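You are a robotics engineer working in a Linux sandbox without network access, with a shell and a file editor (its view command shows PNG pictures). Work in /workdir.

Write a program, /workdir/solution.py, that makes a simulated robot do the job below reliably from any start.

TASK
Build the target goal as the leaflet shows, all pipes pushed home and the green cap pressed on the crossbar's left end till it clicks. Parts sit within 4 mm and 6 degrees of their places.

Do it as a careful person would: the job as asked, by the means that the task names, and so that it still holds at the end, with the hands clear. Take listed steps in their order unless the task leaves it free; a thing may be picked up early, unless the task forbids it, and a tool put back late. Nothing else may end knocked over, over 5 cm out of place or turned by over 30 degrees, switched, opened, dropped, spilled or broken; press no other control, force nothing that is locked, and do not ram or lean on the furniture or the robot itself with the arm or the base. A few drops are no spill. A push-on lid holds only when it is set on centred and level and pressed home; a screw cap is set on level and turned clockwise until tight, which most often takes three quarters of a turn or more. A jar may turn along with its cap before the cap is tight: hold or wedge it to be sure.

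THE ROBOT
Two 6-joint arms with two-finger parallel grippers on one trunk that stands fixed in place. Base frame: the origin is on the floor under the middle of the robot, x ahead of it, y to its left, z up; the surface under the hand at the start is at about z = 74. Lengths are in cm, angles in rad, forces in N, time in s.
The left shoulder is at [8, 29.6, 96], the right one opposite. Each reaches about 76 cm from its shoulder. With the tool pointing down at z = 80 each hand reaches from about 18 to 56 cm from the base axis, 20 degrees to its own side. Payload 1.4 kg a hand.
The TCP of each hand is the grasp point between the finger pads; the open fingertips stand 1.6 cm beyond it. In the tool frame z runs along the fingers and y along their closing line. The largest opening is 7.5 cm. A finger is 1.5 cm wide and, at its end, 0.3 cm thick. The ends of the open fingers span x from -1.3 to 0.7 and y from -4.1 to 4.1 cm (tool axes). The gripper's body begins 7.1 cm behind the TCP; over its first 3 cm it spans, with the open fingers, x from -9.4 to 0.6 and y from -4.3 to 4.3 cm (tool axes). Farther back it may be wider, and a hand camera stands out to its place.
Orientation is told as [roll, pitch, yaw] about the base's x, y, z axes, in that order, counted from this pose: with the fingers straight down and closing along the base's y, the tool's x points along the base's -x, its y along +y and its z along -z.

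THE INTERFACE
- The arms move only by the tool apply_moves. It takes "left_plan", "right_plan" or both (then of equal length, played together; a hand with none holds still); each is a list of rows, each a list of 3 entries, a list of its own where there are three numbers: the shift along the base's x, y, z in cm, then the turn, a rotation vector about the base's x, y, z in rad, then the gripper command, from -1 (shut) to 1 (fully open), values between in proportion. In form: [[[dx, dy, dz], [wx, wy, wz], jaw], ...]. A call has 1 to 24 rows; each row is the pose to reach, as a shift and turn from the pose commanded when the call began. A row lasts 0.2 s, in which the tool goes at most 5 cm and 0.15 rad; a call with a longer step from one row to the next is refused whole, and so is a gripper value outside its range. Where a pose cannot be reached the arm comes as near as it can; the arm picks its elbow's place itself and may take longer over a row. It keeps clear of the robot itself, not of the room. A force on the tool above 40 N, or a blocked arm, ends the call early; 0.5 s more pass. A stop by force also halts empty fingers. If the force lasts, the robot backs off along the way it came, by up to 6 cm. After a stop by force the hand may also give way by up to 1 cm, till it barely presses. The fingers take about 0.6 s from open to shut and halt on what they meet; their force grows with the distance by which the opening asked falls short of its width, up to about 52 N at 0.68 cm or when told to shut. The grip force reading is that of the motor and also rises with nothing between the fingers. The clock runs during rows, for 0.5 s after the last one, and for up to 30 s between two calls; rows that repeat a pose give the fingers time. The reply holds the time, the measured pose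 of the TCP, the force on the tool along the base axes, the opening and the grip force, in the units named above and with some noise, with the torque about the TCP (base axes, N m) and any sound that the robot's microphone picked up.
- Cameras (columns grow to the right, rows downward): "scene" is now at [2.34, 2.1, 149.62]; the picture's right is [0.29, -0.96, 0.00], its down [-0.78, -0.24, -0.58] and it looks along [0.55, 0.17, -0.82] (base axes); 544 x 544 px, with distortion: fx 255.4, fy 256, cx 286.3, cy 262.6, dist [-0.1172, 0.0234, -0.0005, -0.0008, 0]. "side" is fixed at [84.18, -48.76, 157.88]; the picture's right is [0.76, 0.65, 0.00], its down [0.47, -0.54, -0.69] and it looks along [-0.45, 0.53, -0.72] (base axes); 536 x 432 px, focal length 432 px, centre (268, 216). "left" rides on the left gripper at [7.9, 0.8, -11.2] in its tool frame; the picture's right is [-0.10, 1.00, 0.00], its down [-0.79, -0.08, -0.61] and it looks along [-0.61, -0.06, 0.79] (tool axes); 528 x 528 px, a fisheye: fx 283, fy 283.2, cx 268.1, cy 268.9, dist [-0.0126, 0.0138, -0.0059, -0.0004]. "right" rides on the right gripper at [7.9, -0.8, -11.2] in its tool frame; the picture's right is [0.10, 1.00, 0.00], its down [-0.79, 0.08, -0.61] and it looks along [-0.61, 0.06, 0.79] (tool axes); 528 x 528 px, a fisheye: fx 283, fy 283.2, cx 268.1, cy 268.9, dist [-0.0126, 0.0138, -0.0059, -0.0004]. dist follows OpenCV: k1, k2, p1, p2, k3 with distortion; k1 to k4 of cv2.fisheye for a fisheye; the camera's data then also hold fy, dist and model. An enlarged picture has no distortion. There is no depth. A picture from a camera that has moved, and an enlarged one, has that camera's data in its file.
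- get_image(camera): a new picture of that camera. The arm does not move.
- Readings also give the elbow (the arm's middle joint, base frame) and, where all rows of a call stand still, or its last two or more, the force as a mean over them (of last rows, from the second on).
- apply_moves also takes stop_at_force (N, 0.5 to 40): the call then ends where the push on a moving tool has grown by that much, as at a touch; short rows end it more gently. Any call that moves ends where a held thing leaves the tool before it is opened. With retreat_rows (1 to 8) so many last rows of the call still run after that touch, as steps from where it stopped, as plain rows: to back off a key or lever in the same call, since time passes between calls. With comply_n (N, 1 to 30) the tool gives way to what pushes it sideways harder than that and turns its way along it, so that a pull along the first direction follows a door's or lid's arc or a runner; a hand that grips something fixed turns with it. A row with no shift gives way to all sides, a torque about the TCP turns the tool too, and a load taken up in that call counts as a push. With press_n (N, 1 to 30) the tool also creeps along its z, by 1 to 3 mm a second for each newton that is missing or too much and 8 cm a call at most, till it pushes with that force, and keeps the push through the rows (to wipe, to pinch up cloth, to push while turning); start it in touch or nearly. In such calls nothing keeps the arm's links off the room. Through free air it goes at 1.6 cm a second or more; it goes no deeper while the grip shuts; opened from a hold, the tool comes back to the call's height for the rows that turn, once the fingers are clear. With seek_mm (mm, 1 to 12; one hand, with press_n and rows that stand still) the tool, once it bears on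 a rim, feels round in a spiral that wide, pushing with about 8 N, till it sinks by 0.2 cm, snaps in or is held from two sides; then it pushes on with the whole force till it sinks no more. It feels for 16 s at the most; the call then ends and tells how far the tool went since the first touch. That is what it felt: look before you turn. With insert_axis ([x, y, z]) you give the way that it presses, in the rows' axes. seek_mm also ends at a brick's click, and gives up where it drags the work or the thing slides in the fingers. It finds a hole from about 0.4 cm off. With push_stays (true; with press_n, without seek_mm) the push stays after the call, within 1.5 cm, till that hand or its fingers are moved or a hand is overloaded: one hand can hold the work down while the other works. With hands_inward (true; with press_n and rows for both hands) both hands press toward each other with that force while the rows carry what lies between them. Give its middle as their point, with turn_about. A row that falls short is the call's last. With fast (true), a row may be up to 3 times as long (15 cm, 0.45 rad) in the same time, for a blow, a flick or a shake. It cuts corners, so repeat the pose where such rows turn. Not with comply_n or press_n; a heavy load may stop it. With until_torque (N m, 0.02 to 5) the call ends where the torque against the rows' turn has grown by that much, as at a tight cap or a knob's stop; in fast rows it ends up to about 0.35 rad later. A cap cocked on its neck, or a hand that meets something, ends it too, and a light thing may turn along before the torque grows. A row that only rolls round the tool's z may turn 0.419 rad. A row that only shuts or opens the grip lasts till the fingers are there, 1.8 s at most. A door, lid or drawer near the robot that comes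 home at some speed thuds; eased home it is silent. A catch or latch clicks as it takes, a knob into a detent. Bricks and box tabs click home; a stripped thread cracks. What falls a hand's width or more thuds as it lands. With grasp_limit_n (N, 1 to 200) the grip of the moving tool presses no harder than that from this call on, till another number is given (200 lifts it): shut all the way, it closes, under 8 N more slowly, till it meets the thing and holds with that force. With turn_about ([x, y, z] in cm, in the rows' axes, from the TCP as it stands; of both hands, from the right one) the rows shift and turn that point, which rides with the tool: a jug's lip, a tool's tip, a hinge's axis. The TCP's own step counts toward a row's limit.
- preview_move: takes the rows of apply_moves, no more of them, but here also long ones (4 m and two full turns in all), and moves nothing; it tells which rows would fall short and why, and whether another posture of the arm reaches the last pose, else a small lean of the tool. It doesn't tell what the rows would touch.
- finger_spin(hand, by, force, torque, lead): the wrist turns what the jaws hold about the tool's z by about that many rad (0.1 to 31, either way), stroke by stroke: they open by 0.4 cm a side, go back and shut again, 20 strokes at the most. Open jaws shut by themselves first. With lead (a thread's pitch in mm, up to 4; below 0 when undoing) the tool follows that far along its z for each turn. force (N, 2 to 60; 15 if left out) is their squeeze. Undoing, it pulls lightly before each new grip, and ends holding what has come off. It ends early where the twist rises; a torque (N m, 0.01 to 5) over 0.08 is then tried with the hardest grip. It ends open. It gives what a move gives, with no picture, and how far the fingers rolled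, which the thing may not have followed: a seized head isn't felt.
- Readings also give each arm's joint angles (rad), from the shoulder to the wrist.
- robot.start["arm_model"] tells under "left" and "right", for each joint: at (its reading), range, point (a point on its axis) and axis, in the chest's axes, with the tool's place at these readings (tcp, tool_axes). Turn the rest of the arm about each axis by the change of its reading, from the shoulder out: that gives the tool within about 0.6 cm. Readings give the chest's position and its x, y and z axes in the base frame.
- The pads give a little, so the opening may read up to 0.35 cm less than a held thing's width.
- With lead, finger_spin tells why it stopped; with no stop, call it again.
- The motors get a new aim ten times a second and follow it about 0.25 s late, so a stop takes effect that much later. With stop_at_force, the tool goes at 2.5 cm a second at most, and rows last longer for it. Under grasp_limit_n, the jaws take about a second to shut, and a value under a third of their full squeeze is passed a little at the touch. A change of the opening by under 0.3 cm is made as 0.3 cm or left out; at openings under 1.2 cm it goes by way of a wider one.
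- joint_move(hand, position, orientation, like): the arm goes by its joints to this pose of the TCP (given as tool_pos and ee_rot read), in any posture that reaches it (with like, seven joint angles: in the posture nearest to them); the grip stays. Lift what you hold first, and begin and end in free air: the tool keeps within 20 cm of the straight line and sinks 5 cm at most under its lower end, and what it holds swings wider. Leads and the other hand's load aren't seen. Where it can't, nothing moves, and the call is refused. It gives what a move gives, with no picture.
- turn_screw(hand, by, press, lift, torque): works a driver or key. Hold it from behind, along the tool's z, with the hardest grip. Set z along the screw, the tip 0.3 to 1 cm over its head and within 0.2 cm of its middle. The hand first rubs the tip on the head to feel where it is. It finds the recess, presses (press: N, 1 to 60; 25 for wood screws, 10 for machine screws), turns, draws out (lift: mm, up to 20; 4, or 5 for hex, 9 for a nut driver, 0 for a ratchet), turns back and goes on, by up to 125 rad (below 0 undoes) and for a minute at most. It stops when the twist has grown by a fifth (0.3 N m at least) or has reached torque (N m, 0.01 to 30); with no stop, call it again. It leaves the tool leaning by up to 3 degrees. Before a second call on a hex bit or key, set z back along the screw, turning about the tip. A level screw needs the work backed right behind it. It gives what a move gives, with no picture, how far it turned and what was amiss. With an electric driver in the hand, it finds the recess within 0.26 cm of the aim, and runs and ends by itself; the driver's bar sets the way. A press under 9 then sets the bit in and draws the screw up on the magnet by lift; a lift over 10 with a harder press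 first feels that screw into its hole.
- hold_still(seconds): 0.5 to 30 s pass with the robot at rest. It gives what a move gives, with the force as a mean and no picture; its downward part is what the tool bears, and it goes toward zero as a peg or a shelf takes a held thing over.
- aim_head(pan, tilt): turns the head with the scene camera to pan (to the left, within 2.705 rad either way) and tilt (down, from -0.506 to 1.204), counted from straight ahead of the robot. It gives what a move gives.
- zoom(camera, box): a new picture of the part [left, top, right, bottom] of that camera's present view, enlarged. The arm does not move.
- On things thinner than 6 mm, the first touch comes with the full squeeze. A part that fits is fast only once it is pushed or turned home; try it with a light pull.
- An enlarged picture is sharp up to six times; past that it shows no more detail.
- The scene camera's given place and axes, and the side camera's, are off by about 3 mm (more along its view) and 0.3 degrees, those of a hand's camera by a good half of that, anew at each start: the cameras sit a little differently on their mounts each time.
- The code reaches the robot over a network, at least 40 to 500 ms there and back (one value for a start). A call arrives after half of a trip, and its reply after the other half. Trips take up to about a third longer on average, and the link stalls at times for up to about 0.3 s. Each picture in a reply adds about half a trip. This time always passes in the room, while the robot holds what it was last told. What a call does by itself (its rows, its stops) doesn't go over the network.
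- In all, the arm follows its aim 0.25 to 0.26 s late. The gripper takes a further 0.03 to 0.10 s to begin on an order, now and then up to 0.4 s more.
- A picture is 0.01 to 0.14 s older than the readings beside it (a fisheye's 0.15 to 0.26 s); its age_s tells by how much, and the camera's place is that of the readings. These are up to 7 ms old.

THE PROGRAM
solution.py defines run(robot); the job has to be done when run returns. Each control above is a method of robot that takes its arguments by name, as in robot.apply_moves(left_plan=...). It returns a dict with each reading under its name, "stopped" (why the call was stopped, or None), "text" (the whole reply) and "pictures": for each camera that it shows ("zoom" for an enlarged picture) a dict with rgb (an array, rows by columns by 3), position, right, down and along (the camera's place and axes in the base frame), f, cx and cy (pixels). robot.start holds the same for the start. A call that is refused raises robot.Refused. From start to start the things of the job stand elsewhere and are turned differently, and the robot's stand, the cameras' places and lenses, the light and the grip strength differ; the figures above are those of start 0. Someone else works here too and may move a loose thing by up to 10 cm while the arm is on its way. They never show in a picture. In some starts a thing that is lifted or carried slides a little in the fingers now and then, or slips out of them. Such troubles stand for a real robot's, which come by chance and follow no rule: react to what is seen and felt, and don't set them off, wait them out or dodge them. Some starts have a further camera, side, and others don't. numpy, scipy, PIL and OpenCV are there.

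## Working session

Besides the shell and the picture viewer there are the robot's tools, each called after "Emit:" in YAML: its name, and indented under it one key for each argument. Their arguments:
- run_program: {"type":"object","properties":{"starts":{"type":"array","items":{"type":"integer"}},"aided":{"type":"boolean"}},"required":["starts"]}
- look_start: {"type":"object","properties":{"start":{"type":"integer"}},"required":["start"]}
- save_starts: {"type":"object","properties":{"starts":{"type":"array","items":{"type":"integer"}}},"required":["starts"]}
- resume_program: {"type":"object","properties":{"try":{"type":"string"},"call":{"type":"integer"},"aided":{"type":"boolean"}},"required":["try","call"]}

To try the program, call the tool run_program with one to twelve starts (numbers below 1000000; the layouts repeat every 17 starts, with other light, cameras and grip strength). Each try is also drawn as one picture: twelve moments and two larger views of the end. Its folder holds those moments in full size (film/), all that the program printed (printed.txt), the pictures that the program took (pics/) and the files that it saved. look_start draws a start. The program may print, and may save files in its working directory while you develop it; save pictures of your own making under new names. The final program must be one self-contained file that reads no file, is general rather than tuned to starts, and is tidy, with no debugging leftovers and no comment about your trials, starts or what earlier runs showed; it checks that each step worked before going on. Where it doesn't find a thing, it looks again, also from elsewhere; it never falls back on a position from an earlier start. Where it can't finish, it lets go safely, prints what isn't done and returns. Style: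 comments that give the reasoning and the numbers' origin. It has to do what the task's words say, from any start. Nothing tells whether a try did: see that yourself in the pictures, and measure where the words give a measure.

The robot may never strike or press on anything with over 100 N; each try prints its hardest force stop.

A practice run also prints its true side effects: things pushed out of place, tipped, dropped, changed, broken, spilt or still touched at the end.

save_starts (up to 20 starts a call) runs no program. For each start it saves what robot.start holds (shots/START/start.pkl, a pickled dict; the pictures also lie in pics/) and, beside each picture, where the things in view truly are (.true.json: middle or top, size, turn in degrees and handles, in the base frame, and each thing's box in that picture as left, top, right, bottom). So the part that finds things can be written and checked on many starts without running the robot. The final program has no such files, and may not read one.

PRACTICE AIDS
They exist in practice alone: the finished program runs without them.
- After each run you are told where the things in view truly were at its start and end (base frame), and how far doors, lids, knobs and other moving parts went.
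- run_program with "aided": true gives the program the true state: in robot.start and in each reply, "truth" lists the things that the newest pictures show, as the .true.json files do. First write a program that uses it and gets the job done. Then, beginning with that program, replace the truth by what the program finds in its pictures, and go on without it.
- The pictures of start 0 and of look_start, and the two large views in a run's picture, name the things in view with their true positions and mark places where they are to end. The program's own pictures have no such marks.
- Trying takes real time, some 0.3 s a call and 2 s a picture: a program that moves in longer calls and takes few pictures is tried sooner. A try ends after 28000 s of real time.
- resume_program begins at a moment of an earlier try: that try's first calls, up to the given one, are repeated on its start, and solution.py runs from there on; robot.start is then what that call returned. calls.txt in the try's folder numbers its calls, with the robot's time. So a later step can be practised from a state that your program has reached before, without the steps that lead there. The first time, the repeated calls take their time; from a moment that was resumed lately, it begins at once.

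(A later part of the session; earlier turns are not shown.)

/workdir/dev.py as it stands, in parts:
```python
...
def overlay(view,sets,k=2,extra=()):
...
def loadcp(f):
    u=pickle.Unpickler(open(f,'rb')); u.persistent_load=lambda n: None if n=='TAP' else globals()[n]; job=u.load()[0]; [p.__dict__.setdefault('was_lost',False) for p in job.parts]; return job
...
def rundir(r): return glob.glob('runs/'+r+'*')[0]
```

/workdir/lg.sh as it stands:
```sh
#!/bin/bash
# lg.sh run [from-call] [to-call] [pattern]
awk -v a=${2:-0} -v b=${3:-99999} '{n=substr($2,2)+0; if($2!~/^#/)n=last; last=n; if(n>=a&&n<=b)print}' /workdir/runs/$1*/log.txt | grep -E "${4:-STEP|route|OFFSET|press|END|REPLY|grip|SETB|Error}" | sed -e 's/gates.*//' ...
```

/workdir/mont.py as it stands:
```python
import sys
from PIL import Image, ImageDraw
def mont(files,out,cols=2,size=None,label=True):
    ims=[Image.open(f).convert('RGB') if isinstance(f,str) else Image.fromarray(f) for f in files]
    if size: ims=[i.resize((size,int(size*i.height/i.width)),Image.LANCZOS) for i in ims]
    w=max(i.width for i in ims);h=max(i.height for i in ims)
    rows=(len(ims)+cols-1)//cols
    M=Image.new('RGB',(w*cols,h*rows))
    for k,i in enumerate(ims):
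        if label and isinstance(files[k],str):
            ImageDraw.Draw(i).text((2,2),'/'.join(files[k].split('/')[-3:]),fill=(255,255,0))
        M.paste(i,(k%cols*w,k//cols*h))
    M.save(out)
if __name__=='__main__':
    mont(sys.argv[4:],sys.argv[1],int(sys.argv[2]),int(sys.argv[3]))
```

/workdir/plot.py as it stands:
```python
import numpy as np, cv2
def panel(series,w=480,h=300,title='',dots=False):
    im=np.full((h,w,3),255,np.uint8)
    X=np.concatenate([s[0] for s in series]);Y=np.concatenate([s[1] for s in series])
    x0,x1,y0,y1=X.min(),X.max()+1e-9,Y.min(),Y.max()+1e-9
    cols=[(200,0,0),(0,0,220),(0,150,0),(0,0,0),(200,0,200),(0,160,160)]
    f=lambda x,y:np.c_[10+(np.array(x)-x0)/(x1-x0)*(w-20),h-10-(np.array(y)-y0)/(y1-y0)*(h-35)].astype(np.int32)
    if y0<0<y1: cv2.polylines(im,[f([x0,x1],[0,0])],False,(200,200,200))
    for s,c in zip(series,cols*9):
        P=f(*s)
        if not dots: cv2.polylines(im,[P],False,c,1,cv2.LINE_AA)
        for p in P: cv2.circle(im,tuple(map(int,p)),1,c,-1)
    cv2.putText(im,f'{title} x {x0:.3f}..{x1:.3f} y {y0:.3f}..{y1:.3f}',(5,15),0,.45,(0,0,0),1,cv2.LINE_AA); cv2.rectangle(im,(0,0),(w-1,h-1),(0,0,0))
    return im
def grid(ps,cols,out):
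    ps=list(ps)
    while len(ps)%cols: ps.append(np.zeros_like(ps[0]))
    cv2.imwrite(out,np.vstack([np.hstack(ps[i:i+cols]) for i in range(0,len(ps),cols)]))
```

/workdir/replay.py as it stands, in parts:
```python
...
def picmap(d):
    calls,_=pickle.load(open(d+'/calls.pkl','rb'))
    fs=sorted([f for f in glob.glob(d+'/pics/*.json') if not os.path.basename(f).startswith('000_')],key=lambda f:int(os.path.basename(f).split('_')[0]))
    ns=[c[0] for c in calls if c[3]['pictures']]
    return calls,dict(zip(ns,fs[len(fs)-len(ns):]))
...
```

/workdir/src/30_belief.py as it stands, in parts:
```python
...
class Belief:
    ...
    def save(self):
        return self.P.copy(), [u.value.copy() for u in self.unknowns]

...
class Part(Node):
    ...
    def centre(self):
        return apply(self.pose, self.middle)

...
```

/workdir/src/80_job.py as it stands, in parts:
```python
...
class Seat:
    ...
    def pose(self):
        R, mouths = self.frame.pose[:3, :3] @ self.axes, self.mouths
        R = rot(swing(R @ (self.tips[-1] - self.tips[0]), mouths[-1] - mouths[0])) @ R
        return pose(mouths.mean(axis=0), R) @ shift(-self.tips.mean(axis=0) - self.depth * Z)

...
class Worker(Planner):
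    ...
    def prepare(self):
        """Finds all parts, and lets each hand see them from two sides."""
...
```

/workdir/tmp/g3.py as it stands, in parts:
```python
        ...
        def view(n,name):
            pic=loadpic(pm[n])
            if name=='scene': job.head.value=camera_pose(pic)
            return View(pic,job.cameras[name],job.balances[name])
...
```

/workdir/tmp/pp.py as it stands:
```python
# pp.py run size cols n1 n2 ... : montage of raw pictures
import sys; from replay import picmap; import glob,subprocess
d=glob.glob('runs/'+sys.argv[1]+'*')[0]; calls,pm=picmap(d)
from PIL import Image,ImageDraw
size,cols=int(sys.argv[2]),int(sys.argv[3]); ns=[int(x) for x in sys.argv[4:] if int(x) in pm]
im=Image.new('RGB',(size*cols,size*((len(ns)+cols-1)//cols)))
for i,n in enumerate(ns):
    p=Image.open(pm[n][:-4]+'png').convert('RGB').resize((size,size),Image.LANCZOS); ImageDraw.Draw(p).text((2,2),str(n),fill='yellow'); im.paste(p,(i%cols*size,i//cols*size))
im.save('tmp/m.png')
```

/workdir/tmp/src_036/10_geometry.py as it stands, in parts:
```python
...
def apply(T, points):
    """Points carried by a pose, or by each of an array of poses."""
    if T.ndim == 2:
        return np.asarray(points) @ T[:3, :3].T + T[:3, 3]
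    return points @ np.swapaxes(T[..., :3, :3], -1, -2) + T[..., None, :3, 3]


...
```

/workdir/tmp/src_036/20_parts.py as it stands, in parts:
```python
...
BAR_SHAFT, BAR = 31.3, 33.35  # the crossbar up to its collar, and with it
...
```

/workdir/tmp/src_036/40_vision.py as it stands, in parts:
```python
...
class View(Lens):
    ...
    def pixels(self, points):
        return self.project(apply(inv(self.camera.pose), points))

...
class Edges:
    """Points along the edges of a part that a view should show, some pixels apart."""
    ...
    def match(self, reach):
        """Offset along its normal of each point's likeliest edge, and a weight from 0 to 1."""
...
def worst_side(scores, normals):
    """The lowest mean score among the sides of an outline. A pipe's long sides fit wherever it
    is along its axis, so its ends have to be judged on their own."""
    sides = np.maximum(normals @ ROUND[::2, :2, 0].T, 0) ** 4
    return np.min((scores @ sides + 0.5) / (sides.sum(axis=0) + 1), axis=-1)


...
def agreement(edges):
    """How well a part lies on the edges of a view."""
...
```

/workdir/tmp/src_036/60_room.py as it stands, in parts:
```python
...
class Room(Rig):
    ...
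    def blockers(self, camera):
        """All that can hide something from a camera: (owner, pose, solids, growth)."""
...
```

View /workdir/tmp/m.png

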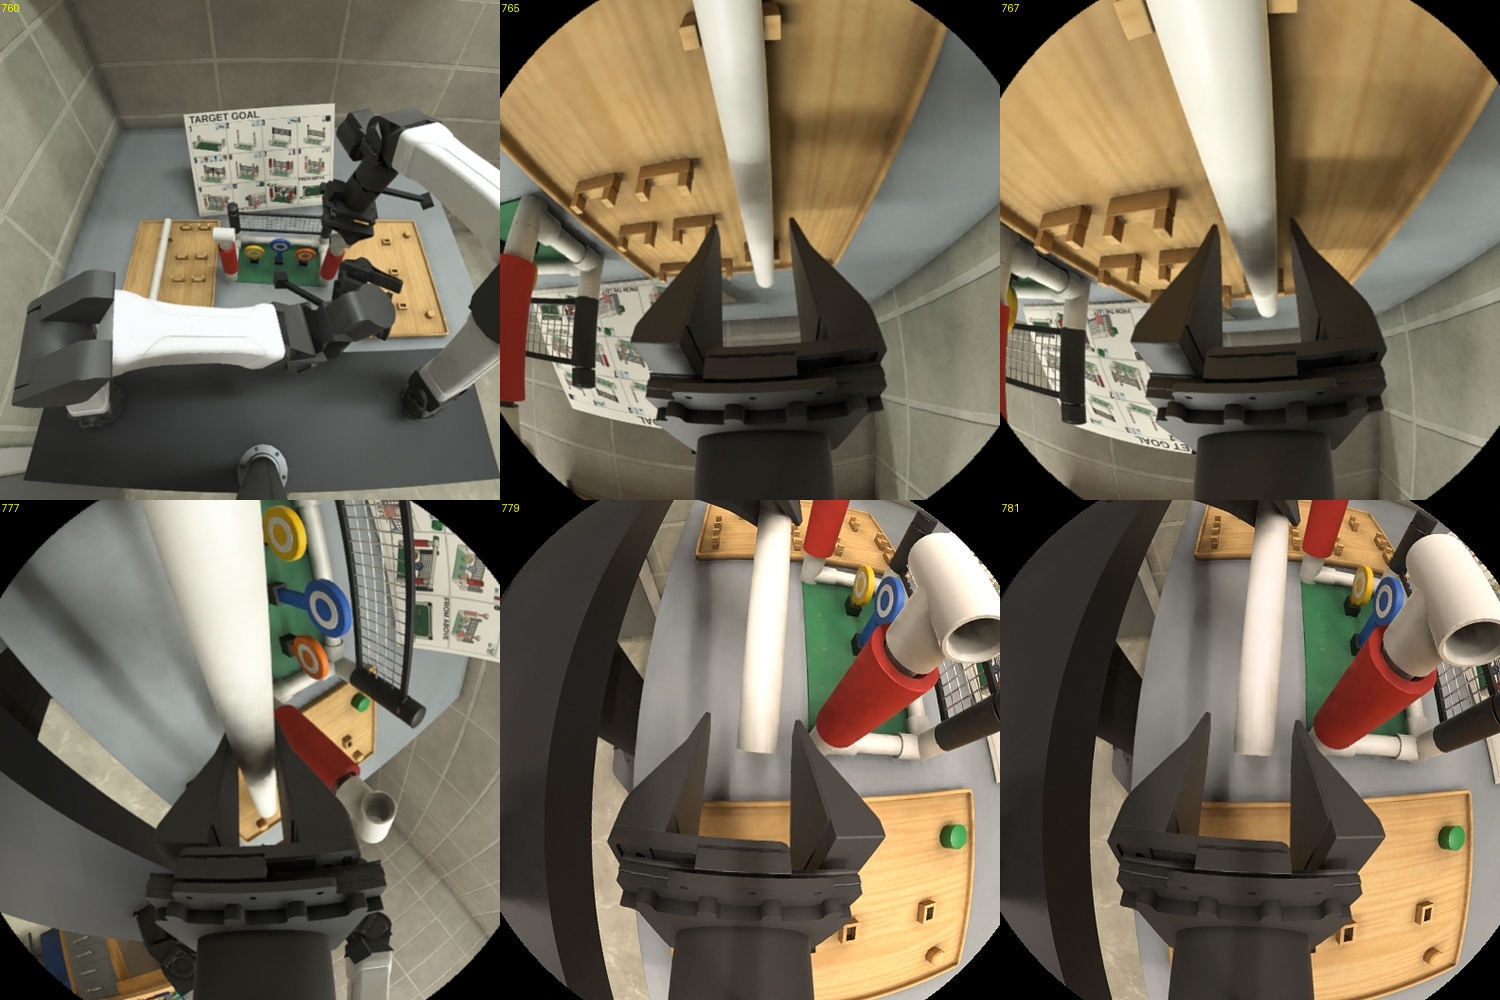

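```bash
cd /workdir && grep -h "search crossbar" runs/03[68]*/log.txt | cut -c1-200; W=260 ./lg.sh 038_start130 0 60 'crossb' | sed -e 's/ [a-bd-z][a-z]*:[0-9]*\/[0-9]*//g' | head -30; cat dev.py
```

```text
 358 #8 search crossbar True [40.25 32.27 76.56] z [-1.    0.02  0.01] [0.59 0.68 0.   0.   0.   0.   0.   0.   0.   0.68 0.75 0.8 ] 82s
 310 #8 search crossbar True [39.36 32.18 76.62] z [-1.    0.02  0.01] [0.75 0.   0.   0.47 0.   0.47 0.   0.   0.   0.47 0.   0.8 ] 82s
 378 #8 search crossbar True [43.86 23.12 76.63] z [-1.   -0.    0.01] [0.7  0.69 0.   0.   0.   0.   0.81 0.83 0.   0.83 0.82 0.83] 83s
 373 #8 search crossbar True [35.51 28.35 76.72] z [-1.   -0.03  0.  ] [0.72 0.73 0.6  0.47 0.   0.   0.   0.   0.   0.65 0.61 0.72] 83s
 318 #8 search crossbar True [37.9  27.89 76.63] z [-1.   -0.01  0.01] [0.68 0.   0.68 0.   0.   0.81 0.   0.79 0.   0.79 0.   0.81] 80s
 382 #8 search crossbar True [50.92 26.82 76.61] z [-1.    0.03  0.01] [0.8  0.69 0.69 0.87 0.   0.   0.   0.   0.   0.7  0.87 0.87] 88s
 368 #8 search crossbar True [44.92 43.4  76.7 ] z [-1.   -0.01  0.01] [0.65 0.   0.79 0.   0.   0.48 0.   0.   0.   0.76 0.   0.77] 85s
 352 #8 search crossbar True [34.23 27.75 76.62] z [-1.    0.    0.01] [0.48 0.   0.47 0.   0.   0.73 0.73 0.   0.   0.73 0.   0.73] 79s
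 387 #8 search crossbar True [43.76 42.81 76.64] z [-1.   -0.    0.01] [0.66 0.   0.   0.75 0.   0.51 0.   0.   0.   0.77 0.   0.76] 90s
 363 #8 search crossbar True [38.26 21.83 76.57] z [-1.   -0.05  0.01] [0.68 0.68 0.66 0.   0.   0.   0.81 0.   0.52 0.83 0.83 0.82] 79s
 365 #8 search crossbar True [54.07 28.18 76.64] z [-1.   -0.01  0.01] [0.69 0.69 0.   0.   0.   0.   0.78 0.78 0.41 0.8  0.81 0.8 ] 90s
 388 #8 search crossbar True [43.76 27.26 76.58] z [-1.   -0.01  0.01] [0.47 0.69 0.81 0.   0.8  0.   0.   0.   0.52 0.81 0.8  0.82] 89s
 362 #8 search crossbar True [45.53 28.53 76.53] z [-1.   -0.01  0.01] [0.64 0.65 0.84 0.   0.   0.79 0.   0.   0.47 0.8  0.8  0.86] 86s
 384 #8 search crossbar True [39.42 28.4  76.32] z [ 1.    0.01 -0.02] [0.69 0.49 0.   0.   0.   0.63 0.   0.6  0.   0.6  0.61 0.68] 85s
 330 #8 search crossbar True [39.75 27.9  76.67] z [-1.    0.    0.01] [0.   0.68 0.77 0.68 0.   0.   0.81 0.   0.53 0.   0.78 0.81] 83s
 394 #8 search crossbar True [46.35 38.26 76.63] z [-1.    0.01  0.01] [0.68 0.78 0.   0.   0.   0.   0.   0.   0.   0.75 0.68 0.78] 91s
 431 #8 search crossbar True [48.96 27.76 76.61] z [-1.   -0.01  0.01] [0.69 0.69 0.83 0.   0.   0.87 0.   0.   0.   0.83 0.82 0.87] 88s
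#8 search crossbar True [39.42 28.4 76.32] z [ 1. 0.01 -0.02] [0.69 0.49 0. 0. 0. 0.63 0. 0.6 0. 0.6 0.61 0.68] 85s
#15 view l283 n2 crossb:88/12
#21 view r283 n2 crossb:65/13
#27 view s331 n2 crossb:72/21
#32 view l431 n2 crossb:33/5
#34 view l283 n2 crossb:46/5
#36 view l283 n2 crossb:47/5
#39 view l283 n2 crossb:86/6
#42 view l283 n2 crossb:82/18
#45 view r283 n1 crossb:75/16
import os
os.environ.setdefault('OPENBLAS_NUM_THREADS','1')
import glob,json,pickle,sys,time
from PIL import Image
for _f in sorted(glob.glob('/workdir/src/*.py')): exec(compile(open(_f).read(),_f,'exec'))
from mont import mont
from plot import panel,grid
np.set_printoptions(precision=3,suppress=True,linewidth=200)
def loadpic(f):
    f=f.replace('.png','').replace('.json','')
    d=json.load(open(f+'.json')); d['rgb']=np.array(Image.open(f+'.png').convert('RGB')); return d
def overlay(view,sets,k=2,extra=()):
    im=cv2.resize(np.clip(view.rgb,0,255).astype(np.uint8),None,fx=k,fy=k,interpolation=cv2.INTER_CUBIC)
    for e in sets:
        if not len(e): continue
        off,w=e.match(2.5)
        for p,o,ww in zip(e.uv,off,w):
            cv2.circle(im,tuple(np.round(((p+.5)*k-.5)*8).astype(int).tolist()),8,(0,255,0) if ww>0 and abs(o)<1.2 else (255,0,255),-1,cv2.LINE_AA,3)
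    for T,solids in extra:
        eye=apply(inv(T),view.camera.pose[:3,3])
        for s in solids:
            for pts,*_ in s.edges(eye,.15):
                for p in view.pixels(apply(T,pts)):
                    if np.abs(p).max()<2000: cv2.circle(im,tuple(np.round((p+.5)*k-.5).astype(int).tolist()),0,(0,255,255),-1)
    return im

def loadcp(f):
    u=pickle.Unpickler(open(f,'rb')); u.persistent_load=lambda n: None if n=='TAP' else globals()[n]; job=u.load()[0]; [p.__dict__.setdefault('was_lost',False) for p in job.parts]; return job
def gname(g):
    R=g.tool[:3,:3]
    if abs(g.width-2.83)<.01 and abs(R[0,2])>.01:
        p=apply(g.tool,(-.2,0,0)); b=-p[0]/R[0,2]; return '(p%d b%.2f h%.2f)'%(round(np.degrees(np.arctan2(R[0,2],-R[2,2]))),b,p[2]+b*R[2,2])
    return 'at%s z%s x%s w%.1f'%(g.tool[:3,3].round(1),R[:,2].round(1),R[:,0].round(1),g.width)
from replay import picmap
def rundir(r): return glob.glob('runs/'+r+'*')[0]
```

```bash
cd /workdir && python3 - 038_start130 700 2 4 5 6 7 8 < tmp/pp.py; cat src/30_belief.py
```

```text
# ======================================================================================
# What is known about the room: one Kalman filter over the poses of the parts, the hands
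# and the cameras. Keeping them together matters, since the offset between a held part
# and its seat is known far better than where either of them is.
# ======================================================================================


def sigmas(shift_by, turn_by):
    return np.r_[np.broadcast_to(shift_by, 3), np.broadcast_to(turn_by, 3)]


class Belief:
    def __init__(self):
        self.P = np.zeros((0, 0))
        self.unknowns = []

    def add(self, unknown, sigma):
        n = len(self.P)
        self.P = np.pad(self.P, (0, len(sigma)))
        self.P[n:, n:] = np.diag(np.square(sigma))
        self.unknowns.append(unknown)
        return slice(n, len(self.P))

    def save(self):
        return self.P.copy(), [u.value.copy() for u in self.unknowns]

    def restore(self, saved, step=None):
        """Goes back to a saved state, moved by `step` if one is given."""
        self.P = saved[0].copy()
        for unknown, value in zip(self.unknowns, saved[1]):
            unknown.value = value.copy() if step is None else unknown.moved(value, step[unknown.slot])

    def observe(self, H, miss, sigma):
        """Takes in that H times the unknowns should change by `miss`, give or take `sigma`."""
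        gain = self.P @ H.T @ inv(H @ self.P @ H.T + np.diag(np.square(sigma)))
        self.restore(self.save(), gain @ miss)
        shrink = gain @ H @ self.P
        self.P -= (shrink + shrink.T) / 2


class Node:
    """An uncertain pose (`value`) relative to a parent, or to the base if it has none."""

    def __init__(self, belief, value, sigma, parent=None):
        self.belief, self.value, self.parent = belief, value, parent
        self.slot = belief.add(self, sigma)

    @staticmethod
    def moved(value, step):
        return value @ pose(step[:3], rot(step[3:]))

    @property
    def pose(self):
        return self.value if self.parent is None else self.parent.pose @ self.value

    def motion(self):
        """How it moves, in base axes, with each of the filter's unknowns."""
        G = np.zeros((6, len(self.belief.P))) if self.parent is None else self.parent.motion()
        G[:, self.slot] += adjoint(self.pose)
        return G

    def loosen(self, shift_by, turn_by, frame=None):
        """Admits that it may have moved, along and about the axes of `frame`."""
        A = np.eye(6) if frame is None else adjoint(inv(self.pose) @ frame)
        self.belief.P[self.slot, self.slot] += A @ np.diag(sigmas(shift_by, turn_by) ** 2) @ A.T

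    def fade(self, keep, sigma):
        """Lets an offset decay toward nought, with `sigma` as its lasting scatter."""
        P = self.belief.P
        self.value = between(np.eye(4), self.value, keep)
        P[self.slot] *= keep
        P[:, self.slot] *= keep
        P[self.slot, self.slot] += np.diag(sigma ** 2) * (1 - keep ** 2)

    def place(self, value, parent=None):
        """Forgets all about it and sets it anew."""
        self.value, self.parent = value, parent
        self.belief.P[self.slot] = 0
        self.belief.P[:, self.slot] = 0

    def attach(self, parent):
        """From now on it rides with another parent; it stays where it is."""
        T, G, P = self.pose, self.motion(), self.belief.P
        if parent is not None:
            G -= parent.motion()
        F = adjoint(inv(T)) @ G
        self.parent, self.value = parent, T if parent is None else inv(parent.pose) @ T
        rows = F @ P
        P[self.slot], P[:, self.slot] = rows, rows.T
        P[self.slot, self.slot] = rows @ F.T


class Part(Node):
    def __init__(self, belief, name, kind):
        super().__init__(belief, np.eye(4), np.zeros(6))
        self.name, self.kind, self.solids = name, kind, kind.solids
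        self.colour = kind.solids[0].colour
        self.round = len(kind.twins) > 2
        self.is_pipe = self.round and self.colour == "white"
        self.skin = skin_of(kind.solids, 1.5)
        self.middle = (self.skin.min(axis=0) + self.skin.max(axis=0)) / 2
        self.reach = norm(self.skin - self.middle, axis=1).max()
        self.known = False      # its place is known
        self.fitted = False     # it is part of the goal
        self.seat = None        # where it sits then
        self.holder = None      # the arm that carries it
        self.as_grasped = self.value     # its pose in that arm's hand when the fingers closed
        self.tried = []         # the tool's poses in the grasps tried on it
        self.hints = []         # poses at which to look first, from its loss till it is grasped
        self.refuted = []       # places where it seemed to be since, but was not
        self.was_lost = False

    @property
    def centre(self):
        return apply(self.pose, self.middle)

    def unsettle(self, scale=1.0):
        """Admits a multiple of the shift (cm) and turn (degrees) that commonly goes unnoticed."""
        if self.holder and not self.fitted:      # the pads leave it free to slide and swing
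            shift_by, turn_by, axes = (0.15, 0.02, 0.15), (0.3, 2, 0.3), self.holder.hand.pose
        elif self.parent:        # seated on the goal
            shift_by, turn_by, axes = 0.04, 0.3, shift(self.centre)
        else:
            shift_by, turn_by, axes = (0.12, 0.12, 0.03), (0.2, 0.2, 1.2), shift(self.centre)
        self.loosen(np.multiply(shift_by, scale), np.multiply(turn_by, scale * DEG), axes)

    def rewind(self):
        """Goes back to how it sat when the fingers closed, as later fits seem to have gone astray."""
        self.place(self.as_grasped, self.holder.hand)
        self.unsettle(2)

    def pierces(self, other):
        return distance_to(other.solids, apply(inv(other.pose) @ self.pose, self.skin)).min() < -0.6

    def lose(self):
        """Admits that it is not where it was thought to be."""
        if self.hints:
            self.refuted.append(self.centre)
        self.hints = self.hints or [self.pose]
        self.place(self.pose)
        self.known, self.holder, self.was_lost = False, None, True

    def odds(self, T):
        """A bonus for finding it at this pose. Someone may move a thing by 10 cm, but won't tip it."""
        centre = apply(T, self.middle)
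        far = min((norm((centre - apply(hint, self.middle))[:2]) for hint in self.hints), default=0)
        ups = (T @ self.kind.twins)[:, 2, 2]
        as_it_was = bool(self.hints) and far < 12 and np.abs(ups - self.hints[0][2, 2]).min() < 0.3
        return 0.1 * as_it_was - min(far / 400, 0.1) - 0.2 * any(norm(centre - place) < 2 for place in self.refuted)

    def relabel(self, twin):
        """Counts its pose from another of the turns that look the same."""
        A, P = adjoint(inv(twin)), self.belief.P
        self.value, self.as_grasped = self.value @ twin, self.as_grasped @ twin
        P[self.slot] = A @ P[self.slot]
        P[:, self.slot] = P[:, self.slot] @ A.T

    def pin(self, points, other, direction, values, sigma):
        """Takes in where some of its points lie along a direction of another node or the base."""
        frame = np.eye(4) if other is None else other.pose
        points = apply(inv(frame) @ self.pose, points)
        G = adjoint(inv(frame)) @ (self.motion() - (0 if other is None else other.motion()))
        H = np.c_[direction + 0 * points, np.cross(points, direction)] @ G
        self.belief.observe(H, values - points @ direction, np.full(len(points), sigma))
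```

View /workdir/tmp/m.png

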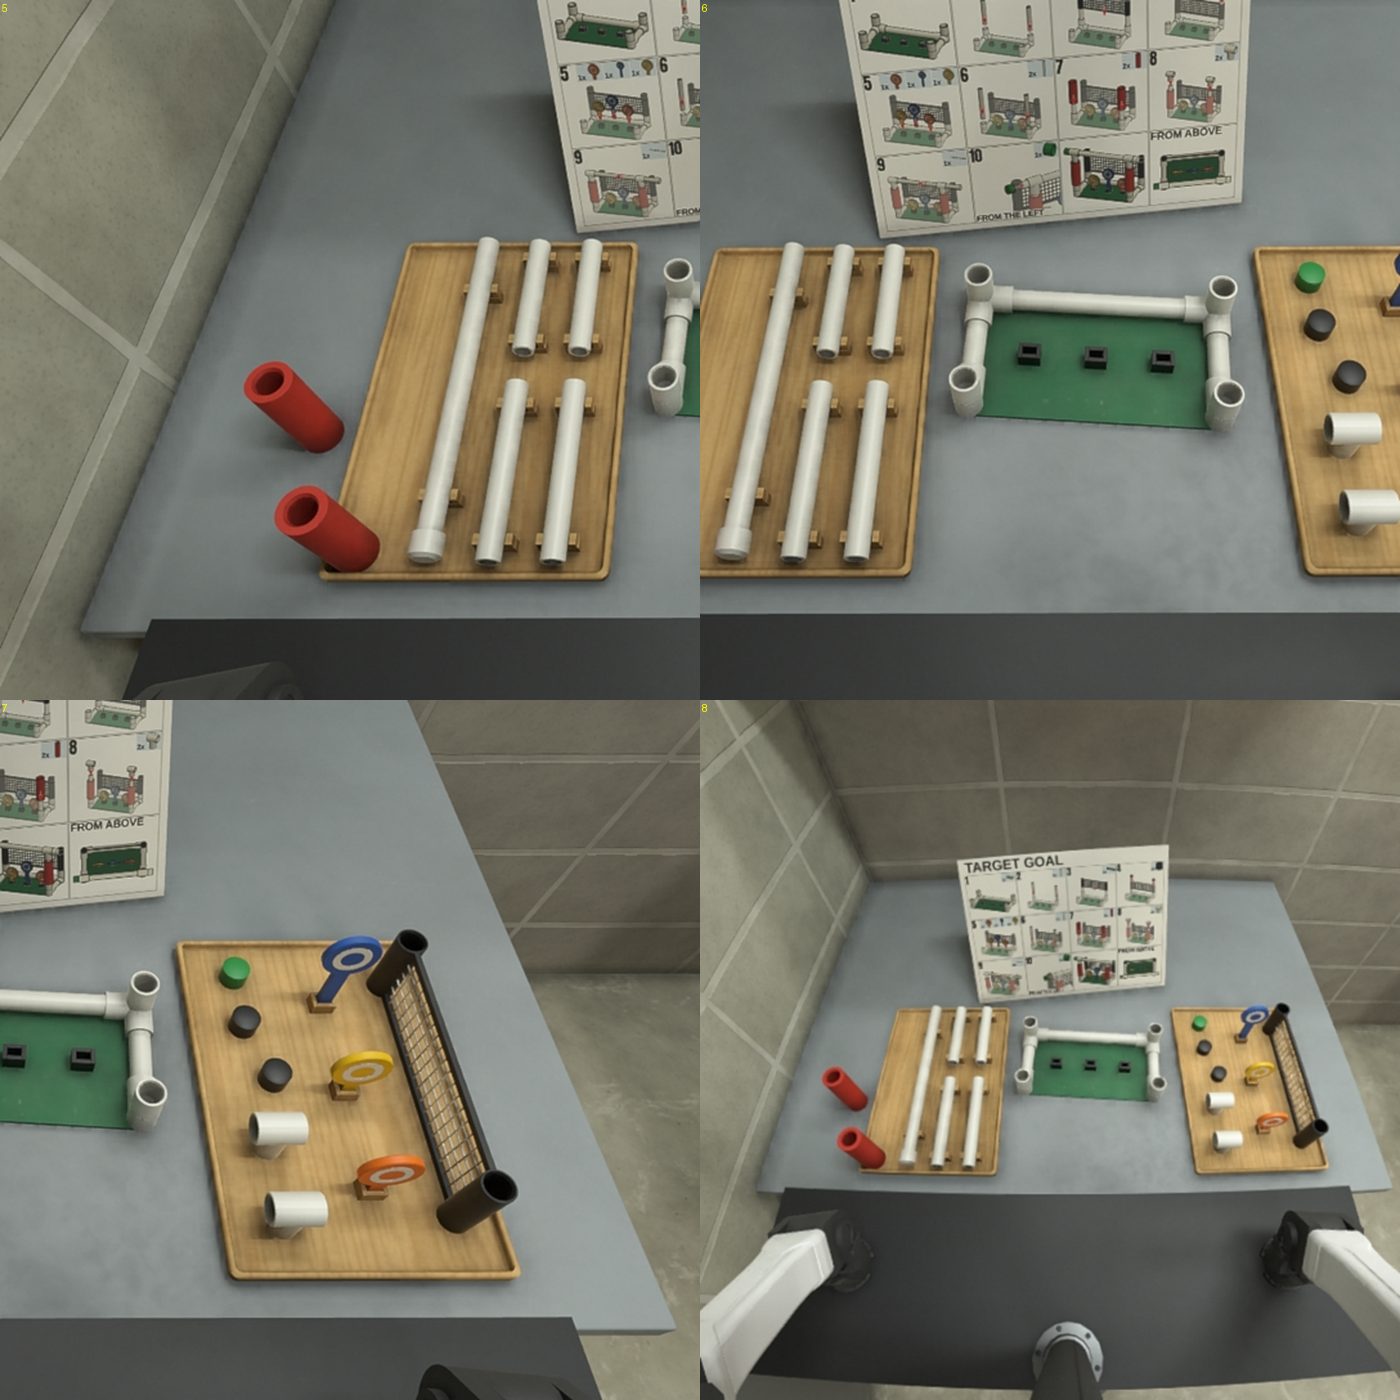

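```bash
cd /workdir && cat replay.py; cat devtail.py | head -150; ls runs/038_start*/pics | head -3; for d in runs/03[68]*; do echo $d $(ls $d/pics 2>/dev/null | wc -l); done
```

```text
"""replay.py run from_call stop1,stop2,...  : replays recorded replies through the run's own code; pickles the job just before the given calls"""
import os; os.environ.setdefault('OPENBLAS_NUM_THREADS','1')
import sys,glob,json,pickle,numpy as np
from PIL import Image
def picmap(d):
    calls,_=pickle.load(open(d+'/calls.pkl','rb'))
    fs=sorted([f for f in glob.glob(d+'/pics/*.json') if not os.path.basename(f).startswith('000_')],key=lambda f:int(os.path.basename(f).split('_')[0]))
    ns=[c[0] for c in calls if c[3]['pictures']]
    return calls,dict(zip(ns,fs[len(fs)-len(ns):]))
if __name__=='__main__':
    d=os.path.abspath(glob.glob('runs/'+sys.argv[1]+'*')[0]); stops=[int(x) for x in sys.argv[2].split(',')]
    calls,pm=picmap(d); calls={c[0]:c for c in calls}
    G={'__name__':'sol'}; exec(compile(open(d+'/solution_used.py').read(),'sol','exec'),G)
    os.makedirs('tmp/rp',exist_ok=True); os.chdir('tmp/rp')
    class Done(BaseException): pass
    J=[None]
    class Fake:
        start=pickle.load(open(d+'/start.pkl','rb'))
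        class Refused(Exception): pass
        def __getattr__(s,name):
            def f(**k):
                n=G['Tap'].n+1
                if n in stops:
                    G['_P'](open('../st_%s_%d.pkl'%(sys.argv[1],n),'wb')).dump((J[0],n,0)); stops.remove(n)
                    if not stops or any(n<c<min(stops) for c in cps): raise Done
                c=calls[n]; assert c[1]==name,(n,name,c[1])
                r=dict(c[3]); r['pictures']={a:dict(v,rgb=np.array(Image.open(pm[n][:-4]+'png').convert('RGB'))) for a,v in r['pictures'].items()}
                return r
            return f
    cps=[int(f[-8:-4]) for f in glob.glob(d+'/cp_*.pkl')]
    G['Room'].study=G['Room'].study.__closure__[2].cell_contents
    if os.environ.get('HOOK'): exec(open('/workdir/'+os.environ['HOOK']).read(),G)
    while stops:
        tap=G['Tap'](Fake()); c=[c for c in cps if c<min(stops)]
        if c: J[0],G['Tap'].n,tag=G['_load'](d+'/cp_%04d.pkl'%max(c),tap); job=J[0]
        else:
            job=tag=None; init=G['Worker'].__init__
            def i2(s,r): init(s,r); J[0]=s
            G['Worker'].__init__=i2
        try: G['experiment'](tap,job,tag)
        except Done: pass
# ---------------------------------------------------------------- development only
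import pickle,sys,os,time,types,io,glob,traceback,shutil
from PIL import Image
np.set_printoptions(precision=2,suppress=True,linewidth=200)
_G=globals()
class _P(pickle.Pickler):
    def persistent_id(s,o):
        if isinstance(o,type) and _G.get(o.__name__) is o: return o.__name__
        if isinstance(o,Tap): return 'TAP'
def _load(f,tap):
    u=pickle.Unpickler(open(f,'rb')); u.persistent_load=lambda n: tap if n=='TAP' else _G[n]; return u.load()
_LOG=[None];_T0=time.time()
def log(*a):
    if _LOG[0] is None: _LOG[0]=open('log.txt','w')
    print('%4d'%(time.time()-_T0),'#%d'%Tap.n,*a,file=_LOG[0],flush=True)
class Tap:
    n=0
    def __init__(s,r): s.r=r; s.start=r.start; s.Refused=r.Refused; s.calls=[]; s.truth={}
    def __getattr__(s,name):
        def f(**k):
            t=time.time()
            try: r=getattr(s.r,name)(**k)
            except s.Refused as e: log('  REPLY REFUSED',str(e)[:200]); raise
            Tap.n+=1
            d=dict(r); d['pictures']={a:{x:y for x,y in v.items() if x!='rgb'} for a,v in r.get('pictures',{}).items()}
            s.calls.append((Tap.n,name,k,d,time.time()-t)); s.last=r
            odd=[l for l in r['text'].split('\n')[1:] if not l.startswith(('left_','right_','chest','head','left joints','right joints','stops so far'))]
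            if name not in('zoom','get_image') and (odd or r['stopped']): log('  REPLY',odd,r['stopped'])
            return r
        return f
def checkpoint(job,tag):
    _P(open('cp_%04d.pkl'%Tap.n,'wb')).dump((job,Tap.n,tag)); log('CHECKPOINT',tag)
def overlay(view,sets,k=1):
    im=np.ascontiguousarray(np.clip(view.rgb,0,255).astype(np.uint8))
    for e in sets:
        if not len(e): continue
        off,w=e.match(2.5)
        for p,o,ww in zip(e.uv,off,w):
            cv2.circle(im,tuple(np.round(p*8).astype(int).tolist()),6,(0,255,0) if ww>0 and abs(o)<1.2 else (255,0,255),-1,cv2.LINE_AA,3)
    return im
def wrap(cls,name,before=None,after=None):
    if not hasattr(cls,name): return
    f=getattr(cls,name)
    def g(s,*a,**k):
        c=before(s,*a,**k) if before else None
        t=time.time(); r=f(s,*a,**k)
        if after: after(s,r,c,time.time()-t,*a,**k)
        return r
    setattr(cls,name,g)
def _refit(s,r,c,dt,views,parts,*a,**k):
    if QUIET[0] or not r: return
    cams=[[n for n,c in s.cameras.items() if c is v.camera][0] for v in views]
    log('  view',*['%s%d'%(c[0],v.f[0]) for c,v in zip(cams,views)],'n%d'%(NS[0]-c),' '.join('%s:%d/%d'%(p.name.replace(' ','')[:6],v[0]*100,v[1]*100) for p,v in r.items()))
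    for view in views:
        b=s.blockers(view.camera)
        if len(parts)==1 or view.f[0]<300 or cams[0]=='scene': Image.fromarray(overlay(view,[Edges(view,p,[x[1:] for x in b if x[0] is not p]) for p in s.known if view.shows(view.pixels(apply(p.pose,p.skin))).any()])).save('ov_%04d.jpg'%view.n,quality=88)
NS=[0]
wrap(Room,'study',before=lambda *a:NS.__setitem__(0,NS[0]+1))
wrap(Room,'refit',before=lambda *a:NS[0],after=_refit)
wrap(Room,'snap',after=lambda s,r,*a,**k:setattr(r,'n',Tap.n))
QUIET=[0]
def _sb(s,part,*a): QUIET[0]=1; SC.clear()
def _sa(s,r,c,dt,part,*a): QUIET[0]=0; log('search',part.name,part.known,part.centre,'z',part.pose[:3,2],np.array(SC),'%.0fs'%dt)
SC=[]
wrap(Room,'search',_sb,_sa); wrap(Room,'suppose',after=lambda s,r,*a:SC.append(r))
wrap(Part,'lose',before=lambda s:log('LOST',s.name,s.centre))
def _sbinit(s,*a): log('SETBACK',*a); SB.append(Tap.n); Exception.__init__(s,*a)
Setback.__init__=_sbinit
def gname(g):
    R=g.tool[:3,:3]; return 'at%s z%s x%s w%.1f'%(g.tool[:3,3].round(1),R[:,2].round(1),R[:,0].round(1),g.width)
def _route(s,r,c,dt,part,*a):
    log('route',part.name,part.centre,r[0],r[1].name if r[0]=='pick' else '',gname(r[2]) if r[0] in('pick','pass') else '','%.1fs'%dt)
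wrap(Planner,'route',after=_route)
MOVES=[]
def _follow(s,r,c,dt,arm,post,*a,**k):
    post=np.atleast_2d(post); e=arm.q-post[-1]; MOVES.append((arm.name,c,post,arm.q,arm.motors,arm.weight(arm.q),Tap.n))
    log('  move',arm.name,len(post),arm.hand.pose[:3,3],'err',arm.hand.pose[:3,3]-arm.tool_at(post[-1])[:3,3],'dq',((post[-1]-c[0])*1e3).round().astype(int),'e',(e*1e3).round().astype(int),'F',arm.force.round(0))
wrap(Rig,'follow',before=lambda s,arm,*a,**k:(arm.q,arm.motors,arm.slack),after=_follow)
wrap(Rig,'grip',after=lambda s,r,c,dt,arm,*a,**k:log('  grip',arm.name,a,arm.opening,s.robot.last[arm.name+'_grip_force']))
def from_truth(job,truth):
    names={'goal frame':'frame','post pad':'pad','tee fitting':'tee','slip cap':'black cap','net panel':'net'}
    for t in truth:
        n=names.get(t['name'],t['name']);c=np.array(t['centre']);R=rot(Z*(t['yaw']+90)*DEG)
        T=pose(c,R@rot(-Y*90*DEG))@shift(-Z*t['size'][2]/2) if t['tilt']>45 else pose((c[0],c[1],t['foot_top_z'][0]),R)
        p=[p for p in job.parts if p.name==n and not p.known][0]
        p.place(T);p.loosen((.1,.1,.03),(.001,.001,.5*DEG),shift(c));p.known=True
    job.note_stands()
def side(job,point,half=14):
    c=job.robot.start['pictures'].get('side')
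    if c is None: return
    l=apply(inv(camera_pose(c)),point); u,v=Lens(c).project(l[None])[0]; h=int(half*c['f']/l[2]); u=int(np.clip(u,h,536-h));v=int(np.clip(v,h,432-h))
    Image.fromarray(job.robot.zoom(camera='side',box=[u-h,v-h,u+h,v+h])['pictures']['zoom']['rgb']).save('ov_%04d.jpg'%Tap.n)
def finish(job):
    try: job.persist(job.stand_back)
    except Exception: log(traceback.format_exc())
    m=job.missing(); truth_report(job); log('DONE',m); print('missing',m,'setbacks',SB)
SB=[]
def run(robot):
    tap=Tap(robot)
    try:
        shutil.copy('/workdir/solution.py','solution_used.py')
        if robot.start.get('clock',1)>0:
            job,Tap.n,tag=_load(open('/workdir/resume.txt').read().strip(),tap)
            tap.start=pickle.load(open(os.path.dirname(open('/workdir/resume.txt').read().strip())+'/start.pkl','rb'))
        else: job,tag=None,None
        pickle.dump(tap.start,open('start.pkl','wb'))
        experiment(tap,job,tag)
    except Exception: log(traceback.format_exc()); print(traceback.format_exc()[-150:])
    finally: pickle.dump((tap.calls,MOVES),open('calls.pkl','wb'))
def _doubt(self, frame, other=None):
    G = adjoint(inv(frame)) @ (self.motion() - (0 if other is None else other.motion()))
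    return np.sqrt(np.maximum(np.diag(G @ self.belief.P @ G.T), 0))
Node.doubt=_doubt
def _watch(s,r,c,dt,part,seat,*a,**k):
    o=seat.offset(part); log('OFFSET',o[0],o[1]/DEG,'gates',seat.depth,'doubt',part.doubt(part.pose,seat.hosts[0])*sigmas(1,1/DEG))
wrap(Worker,'watch',after=_watch)
def _press(s,r,c,dt,part,seat,force,*a,**k):
    o=seat.offset(part); log('  press',force,'F',part.holder.force.round(1),o[0],o[1]/DEG,part.holder.opening)
wrap(Worker,'press',after=_press)
def truth_report(job):
    """believed against true places, frame axes"""
    t=job.robot.last.get('truth')
    if not t: return
    names={'goal frame':'frame','post pad':'pad','tee fitting':'tee','slip cap':'black cap','net panel':'net'}
    fr=[x for x in t if x['name']=='goal frame']
    if not fr: return
    c=np.array(fr[0]['centre']); F=pose((c[0],c[1],74),rot(Z*(fr[0]['yaw']+90)*DEG))
    log('TRUE frame',c,fr[0]['yaw'],fr[0]['tilt'],'believed',job.frame.pose[:3,3])
    for p in job.parts[2:]:
        if p.fitted:
            xs=[x for x in t if names.get(x['name'],x['name'])==p.name]
            if xs:
                x=min(xs,key=lambda x:norm(np.array(x['centre'])-p.centre))
                log('TRUE',p.name,apply(inv(F),x['centre']),'yaw %.1f tilt %.1f'%(x['yaw']-fr[0]['yaw'],x['tilt']),np.array(x['foot_top_z'])-74,'believed',apply(inv(job.frame.pose),p.centre),rotvec((inv(job.frame.pose)@p.pose)[:3,:3])/DEG)
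wrap(Worker,'inspect',after=lambda s,r,c,dt,part,seat,*a:log('END',seat.offset(part)[0],seat.offset(part)[1]/DEG))
def true_leans(job):
    t=job.robot.last.get('truth') or []
    fr=[x for x in t if x['name']=='goal frame']
    if not fr: return None
    c=np.array(fr[0]['centre']); F=pose((c[0],c[1],74),rot(Z*(fr[0]['yaw']+90)*DEG)); out=np.full((4,3),np.nan)
    for x in t:
        if x['name'] in('tee fitting','slip cap'):
            p=apply(inv(F),x['centre']); out[2*(p[0]>0)+(p[1]<0)]=p-np.r_[np.sign(p[:2])*(6,12.5),15.2 if p[0]>0 else 20.2]
    return out,c,fr[0]['yaw'],fr[0]['tilt']
TL=[None]
wrap(Room,'snap',after=lambda s,r,c,dt,name,*a,**k:name=='scene' and TL.__setitem__(0,true_leans(s)))
def _gauge(s,r,c,dt,*a):
    R=s.frame.pose[:3,:3]; t=TL[0]
    log('GAUGE','H' if any(x.part for x in s.arms) else '-',np.ravel([(R.T@_lean(s,p))[:2] for p in s.fitted('tee')+s.fitted('black cap')]),*(('T',t[0][:2,:2].ravel(),t[0][:2,2],*t[1:]) if t else ()))
_lean=Worker.lean
runs/038_start119/pics:
000_left.json
000_left.png
runs/036_start103 1048
runs/036_start104 994
runs/036_start105 1030
runs/036_start107 998
runs/036_start108 1218
runs/036_start111 1000
runs/036_start114 1064
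runs/036_start117 1108
runs/038_start119 900
runs/038_start123 876
runs/038_start126 1080
runs/038_start127 828
runs/038_start129 974
runs/038_start130 1082
runs/038_start132 912
runs/038_start133 902
runs/038_start135 910
```

```bash
cd /workdir && cat > tmp/bar1.py <<'E'
from dev import *
class Done(BaseException): pass
def fake(d):
    calls,pm=picmap(d); calls={c[0]:c for c in calls}; N=[0]
    class Fake:
        start=pickle.load(open(d+'/start.pkl','rb'))
        class Refused(Exception): pass
        def __getattr__(s,name):
            def f(**k):
                N[0]+=1; n=N[0]; c=calls[n]; assert c[1]==name,(n,name,c[1])
                r=dict(c[3]); r['pictures']={a:dict(v,rgb=np.array(Image.open(pm[n][:-4]+'png').convert('RGB'))) for a,v in r['pictures'].items()}
                return r
            return f
    return Fake()
import dev
class P(pickle.Pickler):
    def persistent_id(s,o):
        if isinstance(o,type) and dev.__dict__.get(o.__name__) is o: return o.__name__
        if type(o).__name__=='Fake': return 'TAP'
S=Room.search
def search(s,part,views,least):
    if part.name=='crossbar':
        s._views=views; P(open('tmp/bar_%s.pkl'%r,'wb')).dump((s,0,0)); raise Done
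    return S(s,part,views,least)
Room.search=search
for r in sys.argv[1:]:
    t=time.time(); w=Worker(fake(rundir(r)))
    try: w.prepare()
    except Done: print(r,time.time()-t,flush=True)
E
(python3 - 038_start130 038_start119 038_start123 038_start126 038_start127 038_start129 038_start132 038_start133 038_start135 < tmp/bar1.py > tmp/b1.txt 2>&1 &) ; python3 - 036_start103 036_start104 036_start105 036_start107 036_start108 036_start111 036_start114 036_start117 < tmp/bar1.py; cat tmp/b1.txt
```

```text
036_start103 63.166656494140625
036_start104 54.25637435913086
036_start105 63.10561919212341
036_start107 62.34035778045654
036_start108 58.09155201911926
036_start111 64.27139735221863
036_start114 59.63637042045593
036_start117 64.45462608337402
038_start130 58.30285716056824
038_start119 57.25319790840149
038_start123 60.87047052383423
038_start126 61.70352339744568
038_start127 60.57447552680969
038_start129 61.327298164367676
038_start132 54.41591548919678
038_start133 58.212646484375
```

```bash
cd /workdir && sleep 45; cat > tmp/bar2.py <<'E'
from dev import *
S=Room.suppose; ims=[]
def sup(s,part,T,view):
    v=S(s,part,T,view)
    if v>0:
        edges = Edges(view, part, [b[1:] for b in s.blockers(view.camera) if b[0] is not part], spacing=3)
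        res=agreement(edges); rim=edges.outline
        contrast = edges.contrast(edges.uv[None, rim], 3, rim)[0]
        offset, weight = edges.match(2.5)
        fits = (weight > 0) & (np.abs(offset) < 1.2 + edges.view.f[0] / 1500)
        side=rim&(np.abs(edges.tangents[:,2])>.9)
        a,b=side&(edges.points[:,2]<2),side&(edges.points[:,2]>BAR-2)
        print('  %.2f'%v,'dir %+.0f'%part.pose[0,2],part.centre.round(2),'fit %.2f %.2f'%res[:2],'con %.2f %.2f'%(contrast.mean(), worst_side(contrast, edges.normal[rim])),'ends %.2f %.2f'%(fits[a].mean(),fits[b].mean()),a.sum(),b.sum())
        im=overlay(view,[edges],5); row=[]
        for z in (1,BAR-1):
            u,w=(view.pixels(apply(part.pose,[z*Z]))[0]*5).astype(int); row.append(im[w-100:w+100,u-100:u+100])
        ims.append(np.vstack(row))
    return v
Room.suppose=sup
for r in sys.argv[1:]:
    print(r); w=loadcp('tmp/bar_%s.pkl'%r); p=[p for p in w.parts if p.name=='crossbar'][0]
    w.search(p,w._views,.58)
Image.fromarray(np.hstack(ims[:8])).save('tmp/m.png')
E
python3 - 038_start130 036_start107 038_start119 < tmp/bar2.py
```

```text
038_start130
  0.69 dir +1 [38.94 28.26 76.61] fit 0.80 0.05 con 0.99 0.88 ends 0.00 0.00 10 8
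  0.49 dir +1 [38.48 28.13 76.83] fit 0.78 0.06 con 0.94 0.17 ends 0.00 0.00 12 8
  0.63 dir -1 [38.8  28.15 76.79] fit 0.87 0.24 con 0.93 0.43 ends 1.00 0.60 10 10
  0.60 dir -1 [38.72 28.11 76.85] fit 0.90 0.57 con 0.91 0.10 ends 1.00 0.70 12 10
  0.60 dir -1 [38.71 28.1  76.85] fit 0.88 0.47 con 0.92 0.18 ends 1.00 0.70 10 10
  0.61 dir -1 [38.71 28.1  76.87] fit 0.90 0.57 con 0.92 0.10 ends 1.00 0.70 12 10
  0.68 dir +1 [39.42 28.4  76.32] fit 0.79 0.05 con 1.00 0.89 ends 0.00 0.00 10 8
036_start107
  0.72 dir -1 [35.49 28.34 76.76] fit 0.90 0.50 con 0.97 0.53 ends 1.00 0.78 12 9
  0.73 dir -1 [35.5  28.35 76.75] fit 0.91 0.50 con 0.98 0.53 ends 1.00 0.83 10 6Traceback (most recent call last):
  File "<stdin>", line 22, in <module>
  File "/workdir/src/60_room.py", line 194, in search
    trials.append((self.suppose(part, T, view) + part.odds(part.pose), part.pose, view))
                   ~~~~~~~~~~~~^^^^^^^^^^^^^^^
  File "<stdin>", line 17, in sup
    return _nx.concatenate(arrs, 0, dtype=dtype, casting=casting)
           ~~~~~~~~~~~~~~~^^^^^^^^^^^^^^^^^^^^^^^^^^^^^^^^^^^^^^^
ValueError: all the input array dimensions except for the concatenation axis must match exactly, but along dimension 1, the array at index 0 has size 200 and the array at index 1 has size 0
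```

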